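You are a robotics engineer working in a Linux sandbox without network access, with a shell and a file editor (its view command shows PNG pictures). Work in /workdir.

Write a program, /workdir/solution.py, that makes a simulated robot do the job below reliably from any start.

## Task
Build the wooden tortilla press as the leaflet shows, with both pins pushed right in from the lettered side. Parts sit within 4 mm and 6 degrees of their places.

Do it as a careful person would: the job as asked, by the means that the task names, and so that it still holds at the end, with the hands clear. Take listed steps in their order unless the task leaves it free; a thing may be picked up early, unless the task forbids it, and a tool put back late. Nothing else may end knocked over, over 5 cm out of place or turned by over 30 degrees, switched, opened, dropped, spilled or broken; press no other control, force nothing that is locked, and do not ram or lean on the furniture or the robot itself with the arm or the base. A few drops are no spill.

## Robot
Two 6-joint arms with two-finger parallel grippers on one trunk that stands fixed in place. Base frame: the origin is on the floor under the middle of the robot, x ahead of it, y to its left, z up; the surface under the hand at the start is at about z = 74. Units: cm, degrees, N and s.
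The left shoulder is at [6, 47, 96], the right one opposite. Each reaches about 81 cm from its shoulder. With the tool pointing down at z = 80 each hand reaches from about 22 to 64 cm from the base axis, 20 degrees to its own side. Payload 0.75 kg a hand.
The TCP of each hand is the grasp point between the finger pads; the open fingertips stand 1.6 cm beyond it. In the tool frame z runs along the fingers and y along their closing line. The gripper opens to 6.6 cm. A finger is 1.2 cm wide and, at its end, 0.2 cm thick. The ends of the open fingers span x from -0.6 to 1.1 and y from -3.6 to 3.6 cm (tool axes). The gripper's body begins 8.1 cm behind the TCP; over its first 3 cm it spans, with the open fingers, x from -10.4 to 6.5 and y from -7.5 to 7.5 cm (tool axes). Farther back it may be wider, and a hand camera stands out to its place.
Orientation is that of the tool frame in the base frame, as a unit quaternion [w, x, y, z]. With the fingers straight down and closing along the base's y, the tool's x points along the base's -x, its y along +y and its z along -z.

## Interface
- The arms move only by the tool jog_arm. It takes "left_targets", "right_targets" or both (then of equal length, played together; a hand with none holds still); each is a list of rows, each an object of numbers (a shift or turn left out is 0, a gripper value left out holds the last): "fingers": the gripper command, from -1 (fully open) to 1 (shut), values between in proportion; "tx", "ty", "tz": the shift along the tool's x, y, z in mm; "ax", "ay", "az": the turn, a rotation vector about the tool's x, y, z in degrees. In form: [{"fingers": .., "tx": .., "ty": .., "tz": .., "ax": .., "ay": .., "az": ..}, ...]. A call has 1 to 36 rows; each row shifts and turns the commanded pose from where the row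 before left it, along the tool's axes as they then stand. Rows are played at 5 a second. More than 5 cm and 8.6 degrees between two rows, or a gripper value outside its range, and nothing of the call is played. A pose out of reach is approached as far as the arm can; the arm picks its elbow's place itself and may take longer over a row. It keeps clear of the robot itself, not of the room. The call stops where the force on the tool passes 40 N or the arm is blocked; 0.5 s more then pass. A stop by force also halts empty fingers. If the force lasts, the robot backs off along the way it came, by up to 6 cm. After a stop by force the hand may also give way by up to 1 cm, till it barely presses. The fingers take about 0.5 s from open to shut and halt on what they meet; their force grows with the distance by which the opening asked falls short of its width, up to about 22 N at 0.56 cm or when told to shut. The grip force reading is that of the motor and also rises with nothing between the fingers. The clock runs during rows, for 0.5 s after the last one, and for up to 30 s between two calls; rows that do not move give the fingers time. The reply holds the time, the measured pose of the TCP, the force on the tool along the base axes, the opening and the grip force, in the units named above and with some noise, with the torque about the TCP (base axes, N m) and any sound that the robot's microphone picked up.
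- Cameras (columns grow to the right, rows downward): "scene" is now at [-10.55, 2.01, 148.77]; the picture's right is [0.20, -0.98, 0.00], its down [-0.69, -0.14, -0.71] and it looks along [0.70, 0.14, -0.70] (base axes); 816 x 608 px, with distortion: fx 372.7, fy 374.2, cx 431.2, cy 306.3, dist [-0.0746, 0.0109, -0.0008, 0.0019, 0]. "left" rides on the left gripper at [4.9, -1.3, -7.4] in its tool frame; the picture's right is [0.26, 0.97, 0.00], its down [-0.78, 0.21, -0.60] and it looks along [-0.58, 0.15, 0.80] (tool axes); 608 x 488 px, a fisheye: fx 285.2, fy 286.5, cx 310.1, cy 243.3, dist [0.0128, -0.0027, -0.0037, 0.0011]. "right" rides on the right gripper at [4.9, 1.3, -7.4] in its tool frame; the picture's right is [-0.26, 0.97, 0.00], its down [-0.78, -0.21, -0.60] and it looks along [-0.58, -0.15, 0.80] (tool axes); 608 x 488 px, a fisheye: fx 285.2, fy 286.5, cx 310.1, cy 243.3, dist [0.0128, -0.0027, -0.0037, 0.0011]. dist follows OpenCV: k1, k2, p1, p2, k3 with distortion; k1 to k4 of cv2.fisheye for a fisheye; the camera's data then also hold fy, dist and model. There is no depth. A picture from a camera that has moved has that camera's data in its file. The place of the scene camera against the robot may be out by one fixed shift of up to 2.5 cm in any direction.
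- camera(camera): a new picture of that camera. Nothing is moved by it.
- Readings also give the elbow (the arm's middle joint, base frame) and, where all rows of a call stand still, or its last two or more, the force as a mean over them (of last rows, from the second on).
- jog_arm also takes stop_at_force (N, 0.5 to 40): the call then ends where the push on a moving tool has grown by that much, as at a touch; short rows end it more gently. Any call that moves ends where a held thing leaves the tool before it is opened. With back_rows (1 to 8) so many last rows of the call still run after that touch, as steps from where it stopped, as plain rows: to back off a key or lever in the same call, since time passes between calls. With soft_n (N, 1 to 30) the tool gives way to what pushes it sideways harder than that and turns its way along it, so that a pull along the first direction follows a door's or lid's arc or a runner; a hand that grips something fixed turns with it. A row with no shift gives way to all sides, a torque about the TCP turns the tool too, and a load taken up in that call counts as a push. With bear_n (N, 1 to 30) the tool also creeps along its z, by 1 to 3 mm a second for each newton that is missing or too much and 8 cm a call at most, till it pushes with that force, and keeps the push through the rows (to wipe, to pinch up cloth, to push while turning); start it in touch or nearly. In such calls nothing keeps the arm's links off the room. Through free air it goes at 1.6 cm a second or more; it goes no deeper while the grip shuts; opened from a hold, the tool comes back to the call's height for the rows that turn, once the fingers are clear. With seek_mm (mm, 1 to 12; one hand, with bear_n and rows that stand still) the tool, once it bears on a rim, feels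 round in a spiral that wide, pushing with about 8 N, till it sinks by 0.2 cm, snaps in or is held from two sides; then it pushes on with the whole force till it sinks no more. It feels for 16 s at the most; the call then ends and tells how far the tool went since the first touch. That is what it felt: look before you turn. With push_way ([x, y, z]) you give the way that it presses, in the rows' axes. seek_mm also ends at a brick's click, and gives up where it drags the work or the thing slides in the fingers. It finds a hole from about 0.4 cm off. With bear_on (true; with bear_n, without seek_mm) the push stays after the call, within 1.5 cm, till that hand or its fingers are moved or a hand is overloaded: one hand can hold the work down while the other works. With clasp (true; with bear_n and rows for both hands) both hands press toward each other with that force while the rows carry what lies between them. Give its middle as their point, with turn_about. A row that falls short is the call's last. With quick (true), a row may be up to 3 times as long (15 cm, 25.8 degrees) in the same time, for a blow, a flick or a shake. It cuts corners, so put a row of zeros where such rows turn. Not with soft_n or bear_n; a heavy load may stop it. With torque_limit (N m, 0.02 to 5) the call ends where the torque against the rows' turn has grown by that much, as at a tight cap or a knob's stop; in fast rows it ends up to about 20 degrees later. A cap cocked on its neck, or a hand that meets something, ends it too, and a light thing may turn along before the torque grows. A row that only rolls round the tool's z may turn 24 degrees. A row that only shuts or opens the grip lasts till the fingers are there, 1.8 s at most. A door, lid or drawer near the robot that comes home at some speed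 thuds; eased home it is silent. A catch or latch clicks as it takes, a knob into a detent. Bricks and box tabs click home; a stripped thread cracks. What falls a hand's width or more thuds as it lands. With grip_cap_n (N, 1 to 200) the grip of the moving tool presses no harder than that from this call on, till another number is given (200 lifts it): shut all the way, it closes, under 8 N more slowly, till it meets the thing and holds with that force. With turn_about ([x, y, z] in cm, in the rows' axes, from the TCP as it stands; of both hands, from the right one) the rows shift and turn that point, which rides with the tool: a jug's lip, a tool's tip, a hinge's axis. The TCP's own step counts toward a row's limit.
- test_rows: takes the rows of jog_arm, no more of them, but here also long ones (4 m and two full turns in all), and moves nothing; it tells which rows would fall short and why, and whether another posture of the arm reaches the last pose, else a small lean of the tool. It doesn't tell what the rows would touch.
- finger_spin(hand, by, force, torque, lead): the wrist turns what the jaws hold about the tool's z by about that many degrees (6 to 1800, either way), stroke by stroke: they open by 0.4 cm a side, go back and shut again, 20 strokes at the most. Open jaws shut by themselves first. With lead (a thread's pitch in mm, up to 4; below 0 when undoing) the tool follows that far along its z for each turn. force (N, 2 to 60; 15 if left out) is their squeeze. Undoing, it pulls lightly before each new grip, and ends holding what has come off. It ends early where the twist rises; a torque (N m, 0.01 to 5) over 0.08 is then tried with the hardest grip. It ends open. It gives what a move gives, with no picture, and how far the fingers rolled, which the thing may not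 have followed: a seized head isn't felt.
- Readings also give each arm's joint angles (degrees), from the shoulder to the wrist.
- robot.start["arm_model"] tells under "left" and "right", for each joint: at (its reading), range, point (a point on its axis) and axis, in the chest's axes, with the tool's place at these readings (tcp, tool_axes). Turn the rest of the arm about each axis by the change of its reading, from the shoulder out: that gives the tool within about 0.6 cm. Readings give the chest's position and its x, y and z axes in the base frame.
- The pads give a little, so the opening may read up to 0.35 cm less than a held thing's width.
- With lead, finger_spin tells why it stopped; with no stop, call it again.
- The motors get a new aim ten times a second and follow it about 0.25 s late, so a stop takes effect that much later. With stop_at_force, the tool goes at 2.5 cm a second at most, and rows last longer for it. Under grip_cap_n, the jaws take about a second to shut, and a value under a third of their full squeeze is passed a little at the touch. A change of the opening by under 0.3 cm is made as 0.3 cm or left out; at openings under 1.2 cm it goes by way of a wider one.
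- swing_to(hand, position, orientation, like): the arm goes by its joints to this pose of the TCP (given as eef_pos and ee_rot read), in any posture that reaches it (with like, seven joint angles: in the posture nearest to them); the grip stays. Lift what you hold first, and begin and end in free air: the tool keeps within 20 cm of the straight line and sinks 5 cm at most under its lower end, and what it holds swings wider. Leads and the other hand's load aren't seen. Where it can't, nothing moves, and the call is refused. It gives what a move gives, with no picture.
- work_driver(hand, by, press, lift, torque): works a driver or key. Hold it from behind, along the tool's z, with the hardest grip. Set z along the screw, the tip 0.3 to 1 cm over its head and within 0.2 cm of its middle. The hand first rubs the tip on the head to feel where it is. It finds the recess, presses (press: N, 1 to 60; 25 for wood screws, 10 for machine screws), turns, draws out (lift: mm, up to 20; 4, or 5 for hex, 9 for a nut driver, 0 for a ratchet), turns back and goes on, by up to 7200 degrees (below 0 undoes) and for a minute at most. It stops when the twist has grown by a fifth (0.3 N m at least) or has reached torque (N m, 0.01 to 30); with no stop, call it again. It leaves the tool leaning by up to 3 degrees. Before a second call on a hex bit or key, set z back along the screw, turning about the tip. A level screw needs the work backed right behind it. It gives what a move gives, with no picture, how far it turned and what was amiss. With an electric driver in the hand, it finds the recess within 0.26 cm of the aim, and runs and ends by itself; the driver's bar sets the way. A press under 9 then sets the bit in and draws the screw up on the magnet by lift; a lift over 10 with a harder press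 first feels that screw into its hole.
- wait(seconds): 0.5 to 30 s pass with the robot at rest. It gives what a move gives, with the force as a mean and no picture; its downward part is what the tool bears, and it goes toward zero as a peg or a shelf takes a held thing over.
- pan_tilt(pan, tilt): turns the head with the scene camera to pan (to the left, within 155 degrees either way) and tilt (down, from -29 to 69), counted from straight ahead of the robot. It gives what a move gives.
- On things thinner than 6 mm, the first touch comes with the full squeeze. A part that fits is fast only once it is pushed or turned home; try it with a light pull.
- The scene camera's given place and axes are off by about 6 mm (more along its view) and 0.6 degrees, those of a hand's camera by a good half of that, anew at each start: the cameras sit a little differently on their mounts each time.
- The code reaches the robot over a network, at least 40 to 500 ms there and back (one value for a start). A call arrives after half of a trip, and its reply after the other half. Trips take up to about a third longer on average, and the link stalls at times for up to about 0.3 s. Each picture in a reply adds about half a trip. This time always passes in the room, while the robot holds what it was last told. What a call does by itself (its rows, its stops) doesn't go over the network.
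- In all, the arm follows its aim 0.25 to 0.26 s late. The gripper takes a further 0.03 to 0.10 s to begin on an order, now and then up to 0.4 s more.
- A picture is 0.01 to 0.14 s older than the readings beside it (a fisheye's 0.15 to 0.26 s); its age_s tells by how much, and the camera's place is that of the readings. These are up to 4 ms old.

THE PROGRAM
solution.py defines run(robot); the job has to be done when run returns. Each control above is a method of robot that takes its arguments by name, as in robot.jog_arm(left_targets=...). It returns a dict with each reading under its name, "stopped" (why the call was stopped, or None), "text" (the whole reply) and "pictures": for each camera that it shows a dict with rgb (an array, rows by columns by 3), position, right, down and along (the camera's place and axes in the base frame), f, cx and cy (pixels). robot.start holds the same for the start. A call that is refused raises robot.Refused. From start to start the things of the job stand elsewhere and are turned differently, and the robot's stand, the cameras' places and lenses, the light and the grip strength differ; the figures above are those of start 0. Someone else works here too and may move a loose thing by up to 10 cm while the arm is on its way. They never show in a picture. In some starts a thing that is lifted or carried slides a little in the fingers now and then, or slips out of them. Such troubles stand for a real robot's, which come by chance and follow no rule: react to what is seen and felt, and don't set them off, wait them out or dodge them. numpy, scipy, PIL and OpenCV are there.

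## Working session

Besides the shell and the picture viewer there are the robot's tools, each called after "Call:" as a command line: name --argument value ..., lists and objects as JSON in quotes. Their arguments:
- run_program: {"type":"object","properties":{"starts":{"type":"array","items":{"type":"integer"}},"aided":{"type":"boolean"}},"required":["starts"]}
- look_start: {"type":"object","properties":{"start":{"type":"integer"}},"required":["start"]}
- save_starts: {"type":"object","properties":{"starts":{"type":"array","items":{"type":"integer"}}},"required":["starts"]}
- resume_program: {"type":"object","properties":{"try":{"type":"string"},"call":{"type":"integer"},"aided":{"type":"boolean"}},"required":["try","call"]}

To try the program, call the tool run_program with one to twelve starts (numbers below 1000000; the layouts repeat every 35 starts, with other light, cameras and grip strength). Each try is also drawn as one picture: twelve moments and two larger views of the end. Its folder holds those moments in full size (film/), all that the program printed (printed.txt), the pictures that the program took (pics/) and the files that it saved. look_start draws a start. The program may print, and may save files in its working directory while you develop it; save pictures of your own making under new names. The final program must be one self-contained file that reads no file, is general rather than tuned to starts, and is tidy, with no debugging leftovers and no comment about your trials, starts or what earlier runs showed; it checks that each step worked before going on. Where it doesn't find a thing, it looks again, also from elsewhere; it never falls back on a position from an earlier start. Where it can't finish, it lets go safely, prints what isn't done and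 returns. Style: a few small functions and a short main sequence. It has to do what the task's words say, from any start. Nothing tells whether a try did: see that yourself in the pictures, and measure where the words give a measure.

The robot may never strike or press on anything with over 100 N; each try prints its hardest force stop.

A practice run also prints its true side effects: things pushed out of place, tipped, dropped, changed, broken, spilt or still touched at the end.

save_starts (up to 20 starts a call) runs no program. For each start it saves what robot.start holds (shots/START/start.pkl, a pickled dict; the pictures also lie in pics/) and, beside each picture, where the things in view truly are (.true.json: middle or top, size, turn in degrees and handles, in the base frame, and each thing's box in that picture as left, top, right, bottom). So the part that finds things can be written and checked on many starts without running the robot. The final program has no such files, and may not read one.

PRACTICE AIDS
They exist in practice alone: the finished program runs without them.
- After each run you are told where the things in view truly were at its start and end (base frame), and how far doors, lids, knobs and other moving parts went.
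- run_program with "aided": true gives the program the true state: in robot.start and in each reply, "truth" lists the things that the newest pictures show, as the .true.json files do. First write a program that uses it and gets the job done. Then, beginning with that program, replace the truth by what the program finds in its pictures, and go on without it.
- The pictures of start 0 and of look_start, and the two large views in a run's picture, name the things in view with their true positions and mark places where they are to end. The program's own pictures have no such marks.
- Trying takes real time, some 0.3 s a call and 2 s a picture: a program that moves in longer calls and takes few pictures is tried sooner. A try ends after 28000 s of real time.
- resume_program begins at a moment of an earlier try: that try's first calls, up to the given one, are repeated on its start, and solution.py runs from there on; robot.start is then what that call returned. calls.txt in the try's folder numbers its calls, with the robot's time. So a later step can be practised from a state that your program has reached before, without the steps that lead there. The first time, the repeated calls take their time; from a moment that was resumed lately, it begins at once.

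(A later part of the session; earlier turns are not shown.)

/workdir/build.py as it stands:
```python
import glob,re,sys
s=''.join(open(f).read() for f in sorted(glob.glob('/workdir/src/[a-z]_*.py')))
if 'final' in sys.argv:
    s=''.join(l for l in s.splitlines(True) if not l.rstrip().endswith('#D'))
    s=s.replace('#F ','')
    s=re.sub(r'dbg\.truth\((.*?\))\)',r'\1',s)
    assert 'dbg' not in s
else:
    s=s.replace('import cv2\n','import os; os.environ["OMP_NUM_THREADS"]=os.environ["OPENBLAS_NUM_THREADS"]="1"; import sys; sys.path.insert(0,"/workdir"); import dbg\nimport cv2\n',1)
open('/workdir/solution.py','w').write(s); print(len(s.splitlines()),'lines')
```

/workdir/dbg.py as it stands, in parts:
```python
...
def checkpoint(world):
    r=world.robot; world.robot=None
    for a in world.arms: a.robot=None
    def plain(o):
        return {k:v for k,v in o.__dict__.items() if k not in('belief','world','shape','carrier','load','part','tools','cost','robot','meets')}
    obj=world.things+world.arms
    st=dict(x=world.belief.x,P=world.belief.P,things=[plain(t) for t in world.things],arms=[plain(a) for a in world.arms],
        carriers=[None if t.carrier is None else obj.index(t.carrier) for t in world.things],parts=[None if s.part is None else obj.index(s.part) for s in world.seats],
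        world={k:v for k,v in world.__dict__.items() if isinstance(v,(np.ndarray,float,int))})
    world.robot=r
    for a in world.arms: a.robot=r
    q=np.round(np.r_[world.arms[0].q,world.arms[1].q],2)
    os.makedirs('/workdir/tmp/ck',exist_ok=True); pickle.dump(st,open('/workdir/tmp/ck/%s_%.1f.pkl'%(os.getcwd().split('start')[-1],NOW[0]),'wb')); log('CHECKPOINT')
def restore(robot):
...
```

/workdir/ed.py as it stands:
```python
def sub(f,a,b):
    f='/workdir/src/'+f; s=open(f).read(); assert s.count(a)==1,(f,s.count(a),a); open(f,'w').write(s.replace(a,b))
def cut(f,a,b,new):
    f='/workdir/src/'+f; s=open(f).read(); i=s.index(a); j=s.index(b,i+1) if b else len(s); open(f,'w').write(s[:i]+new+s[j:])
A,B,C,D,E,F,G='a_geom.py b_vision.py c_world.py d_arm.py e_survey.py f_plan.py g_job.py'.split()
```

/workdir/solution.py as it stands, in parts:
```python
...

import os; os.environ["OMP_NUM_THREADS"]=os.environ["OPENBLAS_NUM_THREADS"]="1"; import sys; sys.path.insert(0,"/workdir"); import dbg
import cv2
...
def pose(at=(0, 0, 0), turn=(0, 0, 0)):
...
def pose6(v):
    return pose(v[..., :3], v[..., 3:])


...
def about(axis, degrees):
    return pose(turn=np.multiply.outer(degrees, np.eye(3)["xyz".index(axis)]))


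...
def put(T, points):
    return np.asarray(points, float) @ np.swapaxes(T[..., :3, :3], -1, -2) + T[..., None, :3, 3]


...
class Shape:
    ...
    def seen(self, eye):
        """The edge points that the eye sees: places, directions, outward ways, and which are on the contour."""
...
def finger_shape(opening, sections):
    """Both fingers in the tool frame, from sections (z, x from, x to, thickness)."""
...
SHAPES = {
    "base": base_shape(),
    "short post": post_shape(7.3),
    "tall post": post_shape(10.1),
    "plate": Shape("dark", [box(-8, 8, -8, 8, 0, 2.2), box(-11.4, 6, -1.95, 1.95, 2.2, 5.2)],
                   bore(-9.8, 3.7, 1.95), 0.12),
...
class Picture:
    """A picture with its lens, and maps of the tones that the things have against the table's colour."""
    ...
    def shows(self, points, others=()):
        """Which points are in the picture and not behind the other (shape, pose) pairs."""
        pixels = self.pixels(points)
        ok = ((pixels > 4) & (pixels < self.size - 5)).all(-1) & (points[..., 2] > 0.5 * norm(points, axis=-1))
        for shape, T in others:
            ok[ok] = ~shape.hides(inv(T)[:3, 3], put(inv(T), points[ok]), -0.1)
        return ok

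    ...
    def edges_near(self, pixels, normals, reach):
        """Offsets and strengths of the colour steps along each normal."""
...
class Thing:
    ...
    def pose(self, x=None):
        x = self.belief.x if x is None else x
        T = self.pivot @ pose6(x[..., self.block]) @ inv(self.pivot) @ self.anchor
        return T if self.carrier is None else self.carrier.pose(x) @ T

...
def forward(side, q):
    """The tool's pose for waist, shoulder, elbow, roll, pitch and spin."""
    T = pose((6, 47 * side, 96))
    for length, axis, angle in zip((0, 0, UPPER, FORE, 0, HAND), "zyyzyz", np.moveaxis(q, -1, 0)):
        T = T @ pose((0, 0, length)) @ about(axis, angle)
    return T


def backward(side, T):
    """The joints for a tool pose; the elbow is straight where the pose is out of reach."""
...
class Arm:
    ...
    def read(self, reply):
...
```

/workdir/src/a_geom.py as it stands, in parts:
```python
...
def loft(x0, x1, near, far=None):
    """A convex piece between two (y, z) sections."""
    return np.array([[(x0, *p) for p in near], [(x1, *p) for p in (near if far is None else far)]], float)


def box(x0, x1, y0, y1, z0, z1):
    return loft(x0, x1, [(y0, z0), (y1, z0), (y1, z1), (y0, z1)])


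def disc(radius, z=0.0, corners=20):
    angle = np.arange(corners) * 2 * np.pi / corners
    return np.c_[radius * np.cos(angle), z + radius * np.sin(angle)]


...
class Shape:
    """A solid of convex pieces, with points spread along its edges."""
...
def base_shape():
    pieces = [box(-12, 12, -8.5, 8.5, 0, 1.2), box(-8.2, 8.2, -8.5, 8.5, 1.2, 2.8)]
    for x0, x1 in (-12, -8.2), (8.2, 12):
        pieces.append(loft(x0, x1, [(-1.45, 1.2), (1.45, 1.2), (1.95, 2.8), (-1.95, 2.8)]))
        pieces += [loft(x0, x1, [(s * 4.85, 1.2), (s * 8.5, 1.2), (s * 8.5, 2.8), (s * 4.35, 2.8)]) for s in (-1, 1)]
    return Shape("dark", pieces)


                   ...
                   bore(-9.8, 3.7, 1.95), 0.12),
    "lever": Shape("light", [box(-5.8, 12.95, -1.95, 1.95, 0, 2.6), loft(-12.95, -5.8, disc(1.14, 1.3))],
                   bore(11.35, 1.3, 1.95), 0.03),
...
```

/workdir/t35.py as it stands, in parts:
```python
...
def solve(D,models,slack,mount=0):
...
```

```bash
cd /workdir && cat > t54.py <<'EOF'
# residuals per model edge, with the parts at their true places
import sys,os,re,glob,json,pickle,numpy as np,cv2
os.chdir('/workdir/tmp'); sys.path.insert(0,'/workdir')
import solution as S
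from numpy.linalg import inv,norm
np.set_printoptions(precision=2,suppress=True,linewidth=200)
kinds=['short post']*2+['tall post']*2+['plate','pin','lever','pin']
def load(f):
    d=json.load(open(f)); d['rgb']=cv2.imread(f[:-5]+'.png')[...,::-1].copy(); return S.Picture(d,np.zeros(3,np.float32))
def outline(pic,shape,T,others):
    eye=inv(T)[:3,3]
    points,along,out,contour=shape.seen(eye); ok=pic.shows(S.put(T,points),others)
    px,n,rates=pic.outline(shape,T,others)
    return points[ok],along[ok],out[ok],contour[ok],px,n,rates
def adj(T):
    R,t=T[:3,:3],T[:3,3]; K=np.array([[0,-t[2],t[1]],[t[2],0,-t[0]],[-t[1],t[0],0]])
    A=np.zeros((6,6)); A[:3,:3]=R; A[3:,3:]=R; A[:3,3:]=K@R*np.pi/180; return A
cache='/workdir/tmp/t54.pkl'; C=pickle.load(open(cache,'rb')) if os.path.exists(cache) else {}
rows=[]; shifts=[]
for s in (59,60,61,62,64,65,66,68,69):
    d='/workdir/runs/022_start%d/'%s
    L=open(d+'log.txt').read().split('\n'); i=max(i for i,l in enumerate(L) if 'INSPECT' in l); parts=L[i+1].split('true')[1].split('|')
    if len(parts)!=8: print(s,len(parts)); continue
    rel=[]
    for k,p in zip(kinds,parts):
        w=p.split(); xyz=np.array(list(map(float,w[1:4]))); yaw=float(w[-2][1:])
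        if 'post' in k: xyz[2]=1.22+S.SHAPES[k].middle[2]
        rel.append(S.pose(xyz)@S.about('z',yaw+90*(k=='pin'))@S.pose(-S.SHAPES[k].middle*(k!='pin')-np.array([3.35,0,0])*(k=='pin')))
    ck=sorted(glob.glob('/workdir/tmp/ck/%d_*.pkl'%s),key=lambda f:float(f[:-4].split('_')[-1]))[-1]; st=pickle.load(open(ck,'rb')); b=st['things'][0]
    B=b['pivot']@S.pose6(st['x'][b['block']])@inv(b['pivot'])@b['anchor']
    fs=[f for f in sorted(glob.glob(d+'pics/*.json'),key=lambda f:int(os.path.basename(f).split('_')[0])) if 'scene' not in f][-4:]
    things=[(S.SHAPES['base'],np.eye(4),'base')]+[(S.SHAPES[k],T,k) for k,T in zip(kinds,rel)]
    pics=[]
    for f in fs:
        pic=load(f); side=-1 if 'right' in f else 1
        m=np.eye(4); m[:3,:3]=S.Rotation.from_matrix(np.array([[.26*side,.97,0],[-.78,.21*side,-.6],[-.58,.15*side,.8]]).T).as_matrix(); m[:3,3]=(4.9,-1.3*side,-7.4)
        scr=[(S.finger_shape(7.0,S.FINGER),inv(m))]
        if f not in C:
            best=(0,None); T0=inv(pic.pose)@B; rng=np.random.default_rng(0)
            a=st['arms'][side<0]; 
            q=S.backward(side,pic.pose@inv(a['mount'])); E=S.forward(side,q+st['x'][a['offsets']])@S.pose6(st['x'][a['skew']])@a['mount']
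            C[f]=inv(E)@B
        pics.append([pic,scr,C[f]])
    # joint fit: cameras and parts
    n=len(pics)+8; x=np.zeros((n,6)); sig=np.array([[1,1,1,3,3,3]]*len(pics)+[[.05,.05,.03,.3,.3,.4]]*8,float)
    for spread in (5,4,2.5,1.5,1,1,0.8):
        H=np.diag(1/sig.ravel()**2); g=-H@x.ravel(); keep=[]
        for j,(pic,scr,T0) in enumerate(pics):
            T=T0@S.pose6(x[j]); placed=[(sh,T@U@(S.pose6(x[len(pics)+i-1]) if i else np.eye(4))) for i,(sh,U,k) in enumerate(things)]
            for i,(sh,U,k) in enumerate(things):
                o=scr+placed[:i]+placed[i+1:]
                P,A,O,Cn,px,nm,rates=outline(pic,sh,placed[i][1],o)
                if len(px)<5: continue
                off,stg=pic.edges_near(px,nm,int(2.5*spread+1)); sh_=stg*np.exp(-.5*(off/spread)**2); sh_/=sh_.sum(1,keepdims=True)+.05
                w=sh_.sum(1); r=(sh_*off).sum(1)/(w+1e-9)
                J=np.zeros((len(px),n*6)); J[:,6*j:6*j+6]=rates@adj(inv(U))
                if i: J[:,6*(len(pics)+i-1):6*(len(pics)+i)]=rates
                H+=J.T@(J*w[:,None])/(2*spread**2); g+=J.T@(w*r)/(2*spread**2)
                if spread==0.8:
                    off,stg=pic.edges_near(px,nm,4); sh_=stg*np.exp(-.5*(off/2.)**2); sh_/=sh_.sum(1,keepdims=True)+.05
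                    w=sh_.sum(1); r=(sh_*off).sum(1)/(w+1e-9); k_=(rates[:,:3]*O).sum(1)
                    rows+=[(k,*p,*abs(a),*o_,c,w_,r_/kk,abs(kk),s*10+j) for p,a,o_,c,w_,r_,kk in zip(P,A,O,Cn,w,r,k_)]
        x+=np.linalg.solve(H,g).reshape(n,6)
    sh=np.array([rel[i][:3,:3]@x[len(pics)+i,:3] for i in range(8)]); shifts.append(sh); print(s,sh[:,:2].T.ravel())
print('mean shift\n',np.mean(shifts,0).T)
pickle.dump(rows,open('/workdir/tmp/t54rows.pkl','wb'))
EOF
cat > t55.py <<'EOF'
import pickle,numpy as np,collections,sys
rows=pickle.load(open('/workdir/tmp/t54rows.pkl','rb')); G=collections.defaultdict(list)
for k,x,y,z,ax,ay,az,ox,oy,oz,c,w,r,kk,pic in rows:
    a=np.array([ax,ay,az]); i=a.argmax(); p=[x,y,z]
    if k=='pin': key=(k,'x=%.1f'%(round(x*2)/2 if i==0 and x<0 else 4 if i==0 else x),'along' if i==0 else 'ring',c)
    elif k=='lever' and x<-5.85: key=(k,'handle','along' if i==0 else 'ring',c)
    elif a[i]<0.999: key=(k,'slant/rim','',c)
    else: key=(k,' '.join('%s=%.1f'%(n,np.round(v*5)/5+0) if j!=i else n+'=*' for j,(n,v) in enumerate(zip('xyz',p))),'',c)
    G[key].append((w,r,kk,pic))
for key in sorted(G):
    w,r,kk,pic=np.array(G[key]).T
    if w.sum()>40 and key[0] in sys.argv[1:]: print('%-10s %-24s %-6s %s n=%4d pics=%2d found %.2f  res %+.3f cm  %+.2f px'%(*key[:3],'C' if key[3] else 'i',len(w),len(set(pic)),w.mean(),(w*r*kk).sum()/(w*kk).sum(),(w*r*kk).sum()/w.sum()))
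EOF
python3 t54.py && python3 t55.py base lever pin plate
```

```text
59 [ 0.01 -0.1   0.03  0.07 -0.01  0.01  0.13  0.07  0.03 -0.03  0.05  0.09  0.05  0.08  0.05  0.13]
60 [-0.04 -0.05 -0.02  0.04  0.04 -0.03  0.15  0.07  0.11  0.05 -0.03  0.04  0.08  0.1   0.07  0.07]
61 [-0.02 -0.06  0.11  0.08  0.03 -0.1   0.17  0.04  0.1   0.06 -0.15 -0.05  0.06  0.13  0.09 -0.01]
62 [-0.09  0.03  0.1   0.1   0.03  0.01  0.21  0.12 -0.02 -0.02  0.05  0.05 -0.01 -0.04  0.08  0.11]
64 [-0.06 -0.05  0.08 -0.02 -0.04 -0.02  0.22 -0.02  0.04 -0.03  0.07  0.03 -0.02 -0.05  0.03  0.13]
65 [-0.01 -0.03 -0.01  0.02  0.04 -0.04  0.14 -0.06  0.08  0.06  0.02 -0.01  0.11  0.16  0.1   0.08]
66 [-0.04 -0.05 -0.    0.04 -0.07 -0.08  0.15  0.06  0.    0.05  0.03  0.05  0.02  0.04  0.07  0.11]
68 [-0.09 -0.04 -0.03 -0.01  0.   -0.05  0.17  0.04  0.06  0.04  0.   -0.01  0.06  0.08  0.09  0.05]
69 [ 0.01 -0.07  0.04  0.05  0.04 -0.01 -0.01  0.01  0.08  0.03 -0.01  0.    0.07  0.07  0.04  0.02]
mean shift
 [[-0.04 -0.05  0.03  0.04  0.01 -0.03  0.15  0.04]
 [ 0.05  0.02  0.    0.02  0.05  0.06  0.07  0.08]
 [-0.01 -0.    0.02  0.02  0.02  0.02  0.05  0.03]]
base       slant/rim                       i n= 108 pics=19 found 0.94  res -0.021 cm  -0.25 px
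base       slant/rim                       C n= 239 pics=24 found 0.89  res -0.004 cm  -0.04 px
base       x=* y=-4.4 z=2.8                C n= 130 pics=23 found 0.89  res -0.024 cm  -0.30 px
base       x=* y=-8.4 z=0.0                C n=1311 pics=19 found 0.92  res -0.052 cm  -0.57 px
base       x=* y=-8.4 z=2.8                i n=1284 pics=19 found 0.93  res +0.075 cm  +0.91 px
base       x=* y=-8.4 z=2.8                C n= 421 pics=17 found 0.95  res -0.027 cm  -0.31 px
base       x=* y=2.0 z=2.8                 C n=  49 pics=27 found 0.87  res -0.015 cm  -0.17 px
base       x=* y=8.4 z=2.8                 i n=  69 pics= 1 found 0.96  res -0.016 cm  -0.14 px
base       x=* y=8.4 z=2.8                 C n= 329 pics=19 found 0.95  res -0.025 cm  -0.27 px
base       x=-12.0 y=* z=0.0               C n= 158 pics= 4 found 0.94  res -0.031 cm  -0.28 px
base       x=-12.0 y=* z=1.2               i n=  85 pics= 7 found 0.92  res +0.013 cm  +0.15 px
base       x=-12.0 y=* z=2.8               i n= 217 pics= 9 found 0.93  res +0.039 cm  +0.46 px
base       x=-12.0 y=* z=2.8               C n= 180 pics=19 found 0.93  res +0.008 cm  +0.09 px
base       x=-12.0 y=-8.4 z=*              C n= 152 pics=21 found 0.94  res -0.003 cm  -0.03 px
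base       x=12.0 y=* z=0.0                C n= 141 pics= 5 found 0.95  res -0.034 cm  -0.38 px
base       x=12.0 y=* z=1.2                i n= 177 pics=12 found 0.90  res -0.007 cm  -0.08 px
base       x=12.0 y=* z=1.2                C n=  95 pics=10 found 0.95  res -0.009 cm  -0.09 px
base       x=12.0 y=* z=2.8                i n= 357 pics=12 found 0.88  res +0.047 cm  +0.60 px
base       x=12.0 y=* z=2.8                C n= 411 pics=23 found 0.95  res -0.002 cm  -0.02 px
base       x=12.0 y=-8.4 z=*               C n= 158 pics=20 found 0.95  res -0.017 cm  -0.19 px
lever      handle                   along  C n= 924 pics=36 found 0.91  res +0.009 cm  +0.11 px
lever      handle                   ring   C n= 192 pics=24 found 0.90  res +0.056 cm  +0.67 px
lever      slant/rim                       i n= 143 pics=14 found 0.87  res +0.087 cm  +1.38 px
lever      x=* y=-2.0 z=0.0                C n= 559 pics=23 found 0.94  res -0.024 cm  -0.30 px
lever      x=* y=-2.0 z=2.6                i n=1130 pics=26 found 0.92  res +0.008 cm  +0.11 px
lever      x=* y=-2.0 z=2.6                C n= 537 pics=10 found 0.91  res +0.014 cm  +0.16 px
lever      x=* y=2.0 z=2.6                 i n= 434 pics=10 found 0.95  res +0.003 cm  +0.03 px
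lever      x=* y=2.0 z=2.6                 C n=1235 pics=26 found 0.94  res -0.012 cm  -0.15 px
lever      x=-5.8 y=* z=2.6                i n= 154 pics=14 found 0.93  res -0.028 cm  -0.46 px
lever      x=-5.8 y=* z=2.6                C n= 239 pics=22 found 0.76  res -0.000 cm  -0.00 px
lever      x=-5.8 y=-2.0 z=*               i n=  63 pics= 9 found 0.89  res -0.046 cm  -0.82 px
lever      x=-5.8 y=-2.0 z=*               C n= 135 pics=20 found 0.86  res -0.097 cm  -1.08 px
lever      x=13.0 y=* z=0.0                C n=  55 pics= 5 found 0.95  res -0.048 cm  -0.79 px
lever      x=13.0 y=* z=2.6                i n=  98 pics= 9 found 0.90  res +0.010 cm  +0.20 px
lever      x=13.0 y=* z=2.6                C n= 106 pics=12 found 0.88  res +0.020 cm  +0.19 px
pin        x=-0.3                   ring   C n=  51 pics= 7 found 0.95  res -0.002 cm  -0.03 px
pin        x=-0.5                   along  C n= 111 pics=30 found 0.94  res -0.025 cm  -0.38 px
pin        x=-1.0                   along  C n= 148 pics=36 found 0.94  res -0.028 cm  -0.39 px
pin        x=-1.5                   along  C n= 166 pics=36 found 0.94  res -0.021 cm  -0.28 px
pin        x=-2.0                   along  C n= 161 pics=36 found 0.93  res -0.011 cm  -0.14 px
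pin        x=-2.0                   ring   i n=  80 pics=32 found 0.92  res +0.015 cm  +0.19 px
pin        x=-2.0                   ring   C n= 496 pics=34 found 0.93  res -0.016 cm  -0.22 px
pin        x=-2.3                   ring   i n=  62 pics=19 found 0.92  res +0.006 cm  +0.09 px
pin        x=-2.3                   ring   C n= 233 pics=35 found 0.92  res -0.017 cm  -0.22 px
pin        x=4.0                    along  C n=  90 pics=11 found 0.94  res +0.014 cm  +0.16 px
pin        x=9.0                    ring   i n=  57 pics= 4 found 0.95  res -0.000 cm  -0.00 px
pin        x=9.0                    ring   C n= 125 pics= 7 found 0.94  res -0.029 cm  -0.31 px
plate      x=* y=-2.0 z=2.2                i n= 996 pics=26 found 0.87  res -0.016 cm  -0.18 px
plate      x=* y=-2.0 z=5.2                i n=  95 pics=23 found 0.91  res +0.016 cm  +0.24 px
plate      x=* y=-8.0 z=0.0                C n= 478 pics=13 found 0.89  res -0.035 cm  -0.42 px
plate      x=* y=-8.0 z=2.0                C n= 220 pics= 5 found 0.82  res +0.016 cm  +0.22 px
plate      x=* y=-8.0 z=2.2                i n= 719 pics=19 found 0.90  res -0.005 cm  -0.07 px
plate      x=* y=-8.0 z=2.2                C n= 346 pics=12 found 0.93  res -0.022 cm  -0.21 px
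plate      x=* y=2.0 z=2.2                 i n= 285 pics=10 found 0.91  res -0.041 cm  -0.40 px
plate      x=* y=2.0 z=5.2                 i n= 150 pics=10 found 0.94  res -0.044 cm  -0.51 px
plate      x=* y=8.0 z=2.0                 C n= 138 pics= 3 found 0.96  res +0.028 cm  +0.29 px
plate      x=* y=8.0 z=2.2                 i n=  46 pics= 1 found 0.96  res +0.017 cm  +0.16 px
plate      x=* y=8.0 z=2.2                 C n= 568 pics=13 found 0.95  res -0.010 cm  -0.11 px
plate      x=-8.0 y=* z=2.2                i n= 184 pics=22 found 0.95  res -0.013 cm  -0.18 px
plate      x=-8.0 y=* z=2.2                C n= 245 pics=15 found 0.90  res -0.002 cm  -0.02 px
plate      x=-8.0 y=-8.0 z=*               C n=  73 pics=19 found 0.89  res -0.048 cm  -0.52 px
plate      x=6.0 y=* z=2.2                 i n= 117 pics=14 found 0.72  res -0.042 cm  -0.46 px
plate      x=6.0 y=-2.0 z=*                i n= 135 pics=17 found 0.88  res +0.017 cm  +0.22 px
plate      x=6.0 y=-2.0 z=*                C n=  55 pics= 7 found 0.84  res +0.032 cm  +0.36 px
plate      x=8.0 y=* z=0.0                 C n=  97 pics=10 found 0.69  res -0.030 cm  -0.39 px
plate      x=8.0 y=* z=2.2                 i n= 254 pics=22 found 0.91  res +0.005 cm  +0.07 px
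plate      x=8.0 y=* z=2.2                 C n= 235 pics=14 found 0.79  res -0.006 cm  -0.06 px
plate      x=8.0 y=-8.0 z=*                i n=  78 pics=13 found 0.65  res -0.001 cm  -0.02 px
plate      x=8.0 y=-8.0 z=*                C n=  49 pics=10 found 0.82  res -0.008 cm  -0.10 px
```

```bash
cd /workdir && python3 - <<'EOF'
from ed import *
sub(A,'return Shape("dark", pieces)\n','return Shape("dark", pieces, bevel=0.1)\n')
sub(A,'''[box(-5.8, 12.95, -1.95, 1.95, 0, 2.6), loft(-12.95, -5.8, disc(1.14, 1.3))]''','''[box(-5.6, 12.95, -1.95, 1.95, 0, 2.6), loft(-12.75, -5.6, disc(1.14, 1.3)),
                             loft(-12.95, -12.75, disc(0.94, 1.3), disc(1.14, 1.3))]''')
EOF
python3 build.py; python3 t54.py && python3 t55.py base lever 'tall post' 'short post'; python3 - <<'EOF'
import cv2,numpy as np
d='/workdir/runs/022_start65/pics/'
a=cv2.imread(d+'661_left.png')[::-1,::-1]; b=cv2.imread(d+'664_left.png')[::-1,::-1]; c=cv2.imread(d+'671_right.png')[::-1,::-1]
f=lambda im,x,y,w=130,h=110: cv2.resize(cv2.GaussianBlur((255*(im[y:y+h,x:x+w]/255.)**0.6).astype(np.uint8),(0,0),0.6),None,fx=5,fy=5,interpolation=cv2.INTER_CUBIC)
cv2.imwrite('/workdir/tmp/v.jpg',np.hstack([f(a,200,170),f(b,300,270),f(c,140,330)]))
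EOF
```

```text
1754 lines
59 [ 0.01 -0.09  0.01  0.06 -0.    0.03  0.04  0.06  0.03 -0.02  0.05  0.11  0.06  0.08  0.04  0.12]
60 [-0.01 -0.01 -0.03  0.03  0.05  0.01  0.03  0.06  0.1   0.05 -0.03  0.06  0.08  0.1   0.07  0.08]
61 [ 0.02 -0.03  0.09  0.07  0.03 -0.05  0.05  0.02  0.1   0.07 -0.14 -0.03  0.06  0.13  0.09 -0.  ]
62 [-0.06  0.03  0.12  0.09  0.03  0.01  0.11  0.08 -0.05 -0.03  0.05  0.04 -0.01 -0.04  0.05  0.11]
64 [-0.04 -0.02  0.02 -0.03 -0.01  0.01  0.03 -0.05  0.03 -0.03  0.04  0.04 -0.03 -0.04  0.02  0.14]
65 [ 0.02 -0.01 -0.    0.02  0.04 -0.    0.07 -0.08  0.08  0.07  0.02  0.01  0.12  0.16  0.11  0.09]
66 [-0.03 -0.03  0.04  0.03 -0.07 -0.06 -0.01  0.05 -0.01  0.05  0.03  0.05  0.03  0.03  0.06  0.11]
68 [-0.05 -0.   -0.07 -0.02  0.01 -0.    0.07  0.01  0.05  0.03  0.    0.    0.06  0.07  0.07  0.06]
69 [ 0.01 -0.07  0.03  0.05  0.04 -0.01 -0.02 -0.    0.07  0.04 -0.01  0.01  0.07  0.09  0.02  0.02]
mean shift
 [[-0.01 -0.03  0.02  0.03  0.01 -0.01  0.04  0.02]
 [ 0.05  0.03  0.    0.03  0.05  0.07  0.06  0.08]
 [-0.01 -0.    0.02  0.01  0.02  0.03  0.04  0.02]]
base       slant/rim                       i n=  98 pics=18 found 0.94  res -0.012 cm  -0.14 px
base       slant/rim                       C n= 248 pics=25 found 0.89  res -0.002 cm  -0.02 px
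base       x=* y=-4.4 z=2.8                C n= 183 pics=20 found 0.89  res +0.015 cm  +0.18 px
base       x=* y=-8.4 z=0.0                C n=1311 pics=19 found 0.92  res -0.044 cm  -0.48 px
base       x=* y=-8.4 z=2.8                i n=1284 pics=19 found 0.93  res +0.072 cm  +0.88 px
base       x=* y=-8.4 z=2.8                C n= 406 pics=17 found 0.95  res -0.020 cm  -0.24 px
base       x=* y=8.4 z=2.8                 i n=  69 pics= 1 found 0.96  res -0.013 cm  -0.12 px
base       x=* y=8.4 z=2.8                 C n= 306 pics=19 found 0.95  res -0.012 cm  -0.13 px
base       x=-12.0 y=* z=0.0               C n= 148 pics= 4 found 0.94  res -0.024 cm  -0.22 px
base       x=-12.0 y=* z=1.2               i n=  67 pics= 6 found 0.92  res +0.024 cm  +0.25 px
base       x=-12.0 y=* z=1.2               C n=  49 pics= 6 found 0.93  res -0.032 cm  -0.41 px
base       x=-12.0 y=* z=2.8               i n= 188 pics= 8 found 0.93  res +0.037 cm  +0.41 px
base       x=-12.0 y=* z=2.8               C n= 211 pics=20 found 0.93  res -0.001 cm  -0.01 px
base       x=-12.0 y=-8.4 z=*              C n= 160 pics=22 found 0.94  res -0.009 cm  -0.09 px
base       x=12.0 y=* z=0.0                C n= 142 pics= 5 found 0.95  res -0.027 cm  -0.30 px
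base       x=12.0 y=* z=1.2                i n= 175 pics=12 found 0.90  res -0.009 cm  -0.11 px
base       x=12.0 y=* z=1.2                C n=  95 pics=10 found 0.95  res -0.010 cm  -0.11 px
base       x=12.0 y=* z=2.8                i n= 358 pics=12 found 0.88  res +0.043 cm  +0.54 px
base       x=12.0 y=* z=2.8                C n= 407 pics=22 found 0.95  res -0.002 cm  -0.02 px
base       x=12.0 y=-8.4 z=*               C n= 158 pics=20 found 0.95  res -0.018 cm  -0.20 px
lever      handle                   along  C n= 924 pics=36 found 0.91  res +0.006 cm  +0.08 px
lever      handle                   ring   i n= 145 pics=14 found 0.81  res -0.008 cm  -0.12 px
lever      handle                   ring   C n= 431 pics=25 found 0.90  res +0.047 cm  +0.56 px
lever      slant/rim                       i n= 143 pics=14 found 0.88  res +0.073 cm  +1.16 px
lever      x=* y=-2.0 z=0.0                C n= 560 pics=23 found 0.94  res -0.028 cm  -0.36 px
lever      x=* y=-2.0 z=2.6                i n=1112 pics=26 found 0.92  res +0.006 cm  +0.08 px
lever      x=* y=-2.0 z=2.6                C n= 527 pics=10 found 0.91  res +0.012 cm  +0.14 px
lever      x=* y=2.0 z=2.6                 i n= 425 pics=10 found 0.95  res +0.003 cm  +0.04 px
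lever      x=* y=2.0 z=2.6                 C n=1193 pics=26 found 0.94  res -0.014 cm  -0.18 px
lever      x=-5.6 y=* z=2.6                i n= 154 pics=14 found 0.94  res -0.008 cm  -0.12 px
lever      x=-5.6 y=* z=2.6                C n= 239 pics=22 found 0.76  res +0.019 cm  +0.19 px
lever      x=-5.6 y=-2.0 z=*               i n=  63 pics= 9 found 0.94  res -0.030 cm  -0.54 px
lever      x=-5.6 y=-2.0 z=*               C n= 137 pics=20 found 0.87  res -0.079 cm  -0.88 px
lever      x=-5.6 y=2.0 z=*                C n=  44 pics=10 found 0.91  res -0.055 cm  -0.87 px
lever      x=13.0 y=* z=0.0                C n=  55 pics= 6 found 0.95  res -0.021 cm  -0.34 px
lever      x=13.0 y=* z=2.6                i n=  98 pics= 9 found 0.88  res +0.031 cm  +0.61 px
lever      x=13.0 y=* z=2.6                C n= 107 pics=13 found 0.88  res +0.045 cm  +0.43 px
short post x=* y=-1.0 z=7.2                i n= 187 pics=17 found 0.91  res -0.006 cm  -0.09 px
short post x=* y=-1.0 z=7.2                C n= 272 pics=12 found 0.94  res -0.005 cm  -0.05 px
short post x=* y=1.0 z=7.2                 i n= 117 pics= 8 found 0.95  res +0.006 cm  +0.06 px
short post x=* y=1.0 z=7.2                 C n= 380 pics=23 found 0.90  res -0.002 cm  -0.03 px
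short post x=-1.6 y=* z=7.2                i n= 143 pics=10 found 0.95  res -0.009 cm  -0.14 px
short post x=-1.6 y=* z=7.2                C n= 185 pics=17 found 0.91  res -0.001 cm  -0.01 px
short post x=-1.6 y=-1.0 z=*               i n=  51 pics= 5 found 0.95  res +0.030 cm  +0.55 px
short post x=-1.6 y=-1.0 z=*               C n= 266 pics=18 found 0.93  res -0.012 cm  -0.15 px
short post x=-1.6 y=1.0 z=*                i n=  63 pics= 3 found 0.79  res +0.011 cm  +0.13 px
short post x=-1.6 y=1.0 z=*                C n=  81 pics= 4 found 0.94  res -0.014 cm  -0.21 px
short post x=1.6 y=* z=7.2                 i n= 135 pics=15 found 0.90  res -0.011 cm  -0.10 px
short post x=1.6 y=* z=7.2                 C n= 202 pics=14 found 0.94  res -0.012 cm  -0.18 px
short post x=1.6 y=-1.0 z=*                i n=  66 pics= 5 found 0.78  res +0.048 cm  +0.46 px
short post x=1.6 y=-1.0 z=*                C n= 150 pics=14 found 0.94  res +0.001 cm  +0.01 px
short post x=1.6 y=1.0 z=*                 i n=  56 pics= 4 found 0.95  res +0.066 cm  +0.59 px
short post x=1.6 y=1.0 z=*                 C n= 181 pics=16 found 0.91  res -0.008 cm  -0.08 px
tall post  x=* y=-1.0 z=10.0               i n= 418 pics=23 found 0.91  res +0.004 cm  +0.07 px
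tall post  x=* y=-1.0 z=10.0               C n= 276 pics=12 found 0.81  res -0.013 cm  -0.16 px
tall post  x=* y=1.0 z=10.0                i n= 185 pics=10 found 0.93  res +0.015 cm  +0.20 px
tall post  x=* y=1.0 z=10.0                C n= 510 pics=27 found 0.82  res +0.002 cm  +0.02 px
tall post  x=-1.6 y=* z=10.0               i n= 198 pics=14 found 0.95  res -0.007 cm  -0.07 px
tall post  x=-1.6 y=* z=10.0               C n= 316 pics=18 found 0.91  res +0.015 cm  +0.23 px
tall post  x=-1.6 y=-1.0 z=*               i n=  54 pics= 9 found 0.94  res +0.003 cm  +0.03 px
tall post  x=-1.6 y=-1.0 z=*               C n= 601 pics=24 found 0.94  res +0.003 cm  +0.03 px
tall post  x=-1.6 y=1.0 z=*                i n=  69 pics= 5 found 0.94  res +0.034 cm  +0.27 px
tall post  x=-1.6 y=1.0 z=*                C n= 289 pics=17 found 0.94  res -0.014 cm  -0.15 px
tall post  x=1.6 y=* z=10.0                i n= 170 pics=12 found 0.80  res +0.005 cm  +0.10 px
tall post  x=1.6 y=* z=10.0                C n= 197 pics=15 found 0.89  res -0.007 cm  -0.07 px
tall post  x=1.6 y=-1.0 z=*                i n= 487 pics=13 found 0.92  res +0.016 cm  +0.24 px
tall post  x=1.6 y=-1.0 z=*                C n= 441 pics=17 found 0.94  res +0.002 cm  +0.03 px
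tall post  x=1.6 y=1.0 z=*                 i n= 261 pics= 5 found 0.95  res +0.005 cm  +0.08 px
tall post  x=1.6 y=1.0 z=*                 C n= 147 pics= 9 found 0.95  res -0.012 cm  -0.15 px
```

View /workdir/tmp/v.jpg

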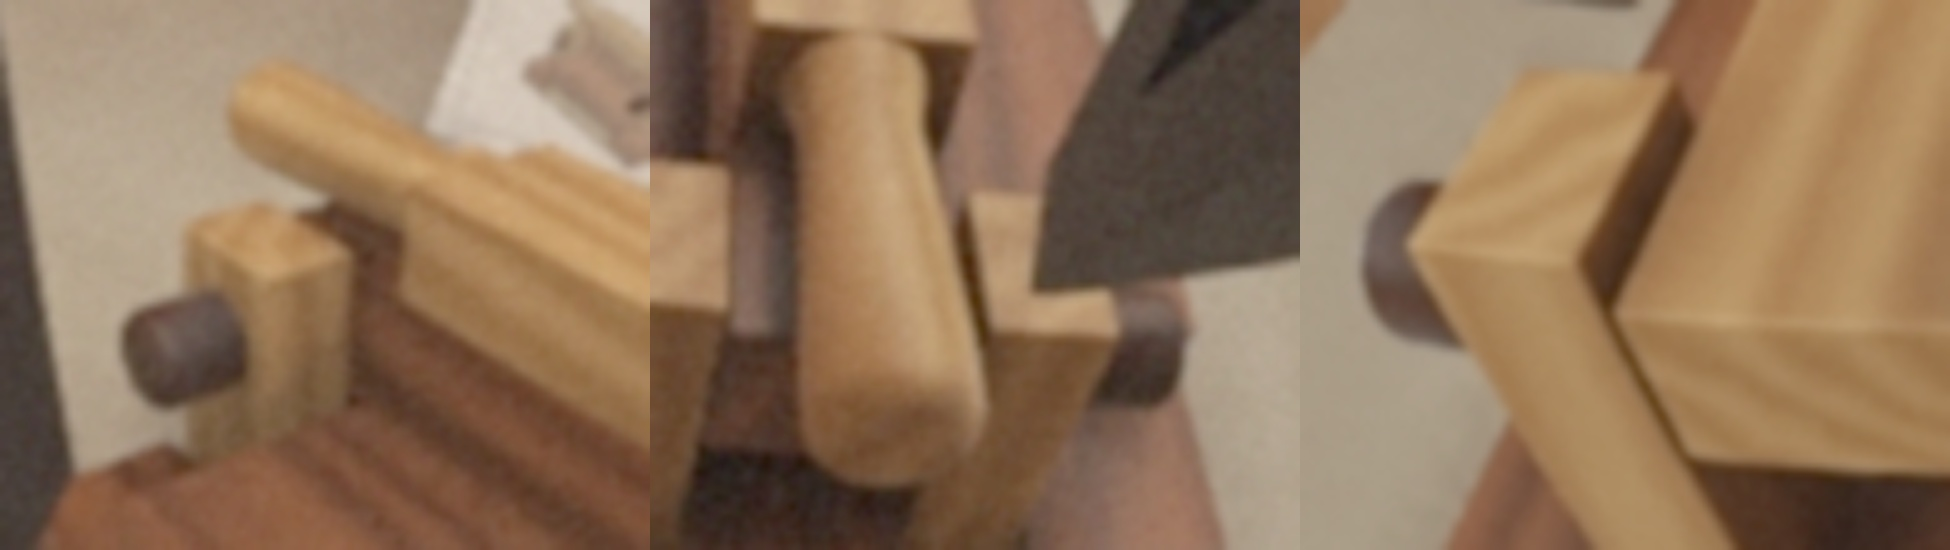

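```bash
cd /workdir && grep -h -A8 '"wooden pin"' shots/0/pics/*scene.true.json 2>/dev/null | head -20 | tr -d '\n ' | cut -c1-600; echo; cat t50.py; python3 - <<'EOF'
import pickle,numpy as np,collections
rows=pickle.load(open('/workdir/tmp/t54rows.pkl','rb')); G=collections.defaultdict(list)
for k,x,y,z,ax,ay,az,ox,oy,oz,c,w,r,kk,pic in rows:
    if k=='lever' and x<-5.65 and ax>0.9: G[round(x*2)/2].append((w,r,kk))
for key in sorted(G):
    w,r,kk=np.array(G[key]).T; print(key,len(w),'%.3f'%((w*r*kk).sum()/(w*kk).sum()))
EOF
```

```text
{"time_s":0.0,"things":[{"name":"woodenpressbase","centre":[57.1,16.8,75.4],"size":[24.0,17.0,2.8],"yaw":-81.0,"tilt":0,"foot_top_z":[74.0,76.8],"box":[374,291,466,344]},{"name":"shortwoodenpost","centre":[52.8,33.5,77.6],"size":[3.2,3.2,7.3],"yaw":-166.0,"tilt":0,"foot_top_z":[74.0,81.3],"box":[352,298,366,326]},{"name":"shortwoodenpost","centre":[32.0,29.9,77.6],"size":[3.2,3.2,7.3],"yaw":157.0,"tilt":0,"foot_top_z":[74.0,81.3],"box":[332,362,355,394]},{"name":"tallwoodenpost","centre":[42.9,6.0,79.0],"size":[3.2,3.2,10.1],"yaw":-49.0,"tilt":0,"foot_top_z":[74.0,84.1],"box":[443,336,462,374]

import solution as S, numpy as np, pickle, sys, glob
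from numpy.linalg import inv,norm
np.set_printoptions(precision=2,suppress=True,linewidth=200)
def load(f):
    d=pickle.load(open(f,'rb')); p=S.Picture(d['data'],d['table'])
    o=[(S.SHAPES[k] if isinstance(k,str) else (S.GRIPPER if k>10 else S.finger_shape(abs(k),S.FINGER)),U) for k,U in d['others']]
    return d,p,o
def outline(self, shape, T, others):
    points, along, out, contour = shape.seen(inv(T)[:3, 3])
    ok = self.shows(S.put(T, points), others)
    points, along, out, contour = points[ok], along[ok], out[ok], contour[ok]
    pixels = self.pixels(S.put(T, points))
    rates = np.stack([self.pixels(S.put(T, points + 1e-3 * e)) - pixels for e in np.eye(3)], -1) / 1e-3
    normals = S.unit(np.einsum("nij,nj->ni", rates, along))[:, ::-1] * (1, -1)
    shift = np.einsum("ni,nij->nj", normals, rates)
    return pixels, normals, np.c_[shift, np.radians(np.cross(points, shift)), np.sign((shift*out).sum(1))*contour], points
def snap(picture, shape, T, prior, others, error, spreads, sb):
    weight = np.pad(inv(prior),(0,1)); weight[6,6]=1/sb**2; b=0
    for spread in spreads:
        pixels, normals, rates, pts = outline(picture,shape, T @ S.pose6(error), others)
        offsets, strengths = picture.edges_near(pixels, normals, int(2.5 * spread + 1))
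        step = np.r_[np.zeros(6),b]
        for _ in range(5):
            misses = offsets - (rates @ step)[:, None]
            shares = strengths * np.exp(-0.5 * (misses / spread) ** 2)
            shares /= shares.sum(1, keepdims=True) + 0.05
            information = rates.T @ (rates * shares.sum(1)[:, None]) / (2 * spread ** 2) + weight
            pull = rates.T @ (shares * misses).sum(1) / (2 * spread ** 2) - weight @ (np.r_[error,0] + step)
            step += np.linalg.solve(information, pull)
        error = S.six(S.pose6(error) @ S.pose6(step[:6])); b=step[6]
    res=(shares*misses).sum(1)/(shares.sum(1)+1e-9)*rates[:,6]
    prof=[np.median(res[(pts[:,0]>a)&(pts[:,0]<=c)]) if ((pts[:,0]>a)&(pts[:,0]<=c)).any() else np.nan for a,c in((-3,-2),(-2,0),(0,2),(2,4),(4,6),(6,8.2),(8.2,9.1))]
    return shares.sum(1).mean(), error, np.sqrt(np.diag(inv(information))), b, np.array(prof)
if __name__=='__main__':
  for f in sys.argv[1:]:
    d,p,o=load(f)
    if d['kind']!='pin': continue
    P=d['prior']+np.diag(np.square([.1,.05,.1,1,5,1]))
    for sb in 0.001,0.5:
        s,e,sd,b,prof=snap(p,S.SHAPES['pin'],d['T'],P,o,np.zeros(6),(2.5,1.5,1,1,.8),sb)
        print(f[-9:],'%.2f'%s,e,'sd pitch %.2f'%sd[4],'b %.2f'%b,prof)
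-12.5 48 0.085
-12.0 95 0.091
-11.5 48 0.088
-11.0 97 0.062
-10.5 48 0.041
-10.0 51 0.022
-9.5 97 0.008
-9.0 50 -0.019
-8.5 103 -0.040
-8.0 47 -0.067
-7.5 49 -0.080
-7.0 98 -0.088
-6.5 42 -0.046
-6.0 58 0.019
```

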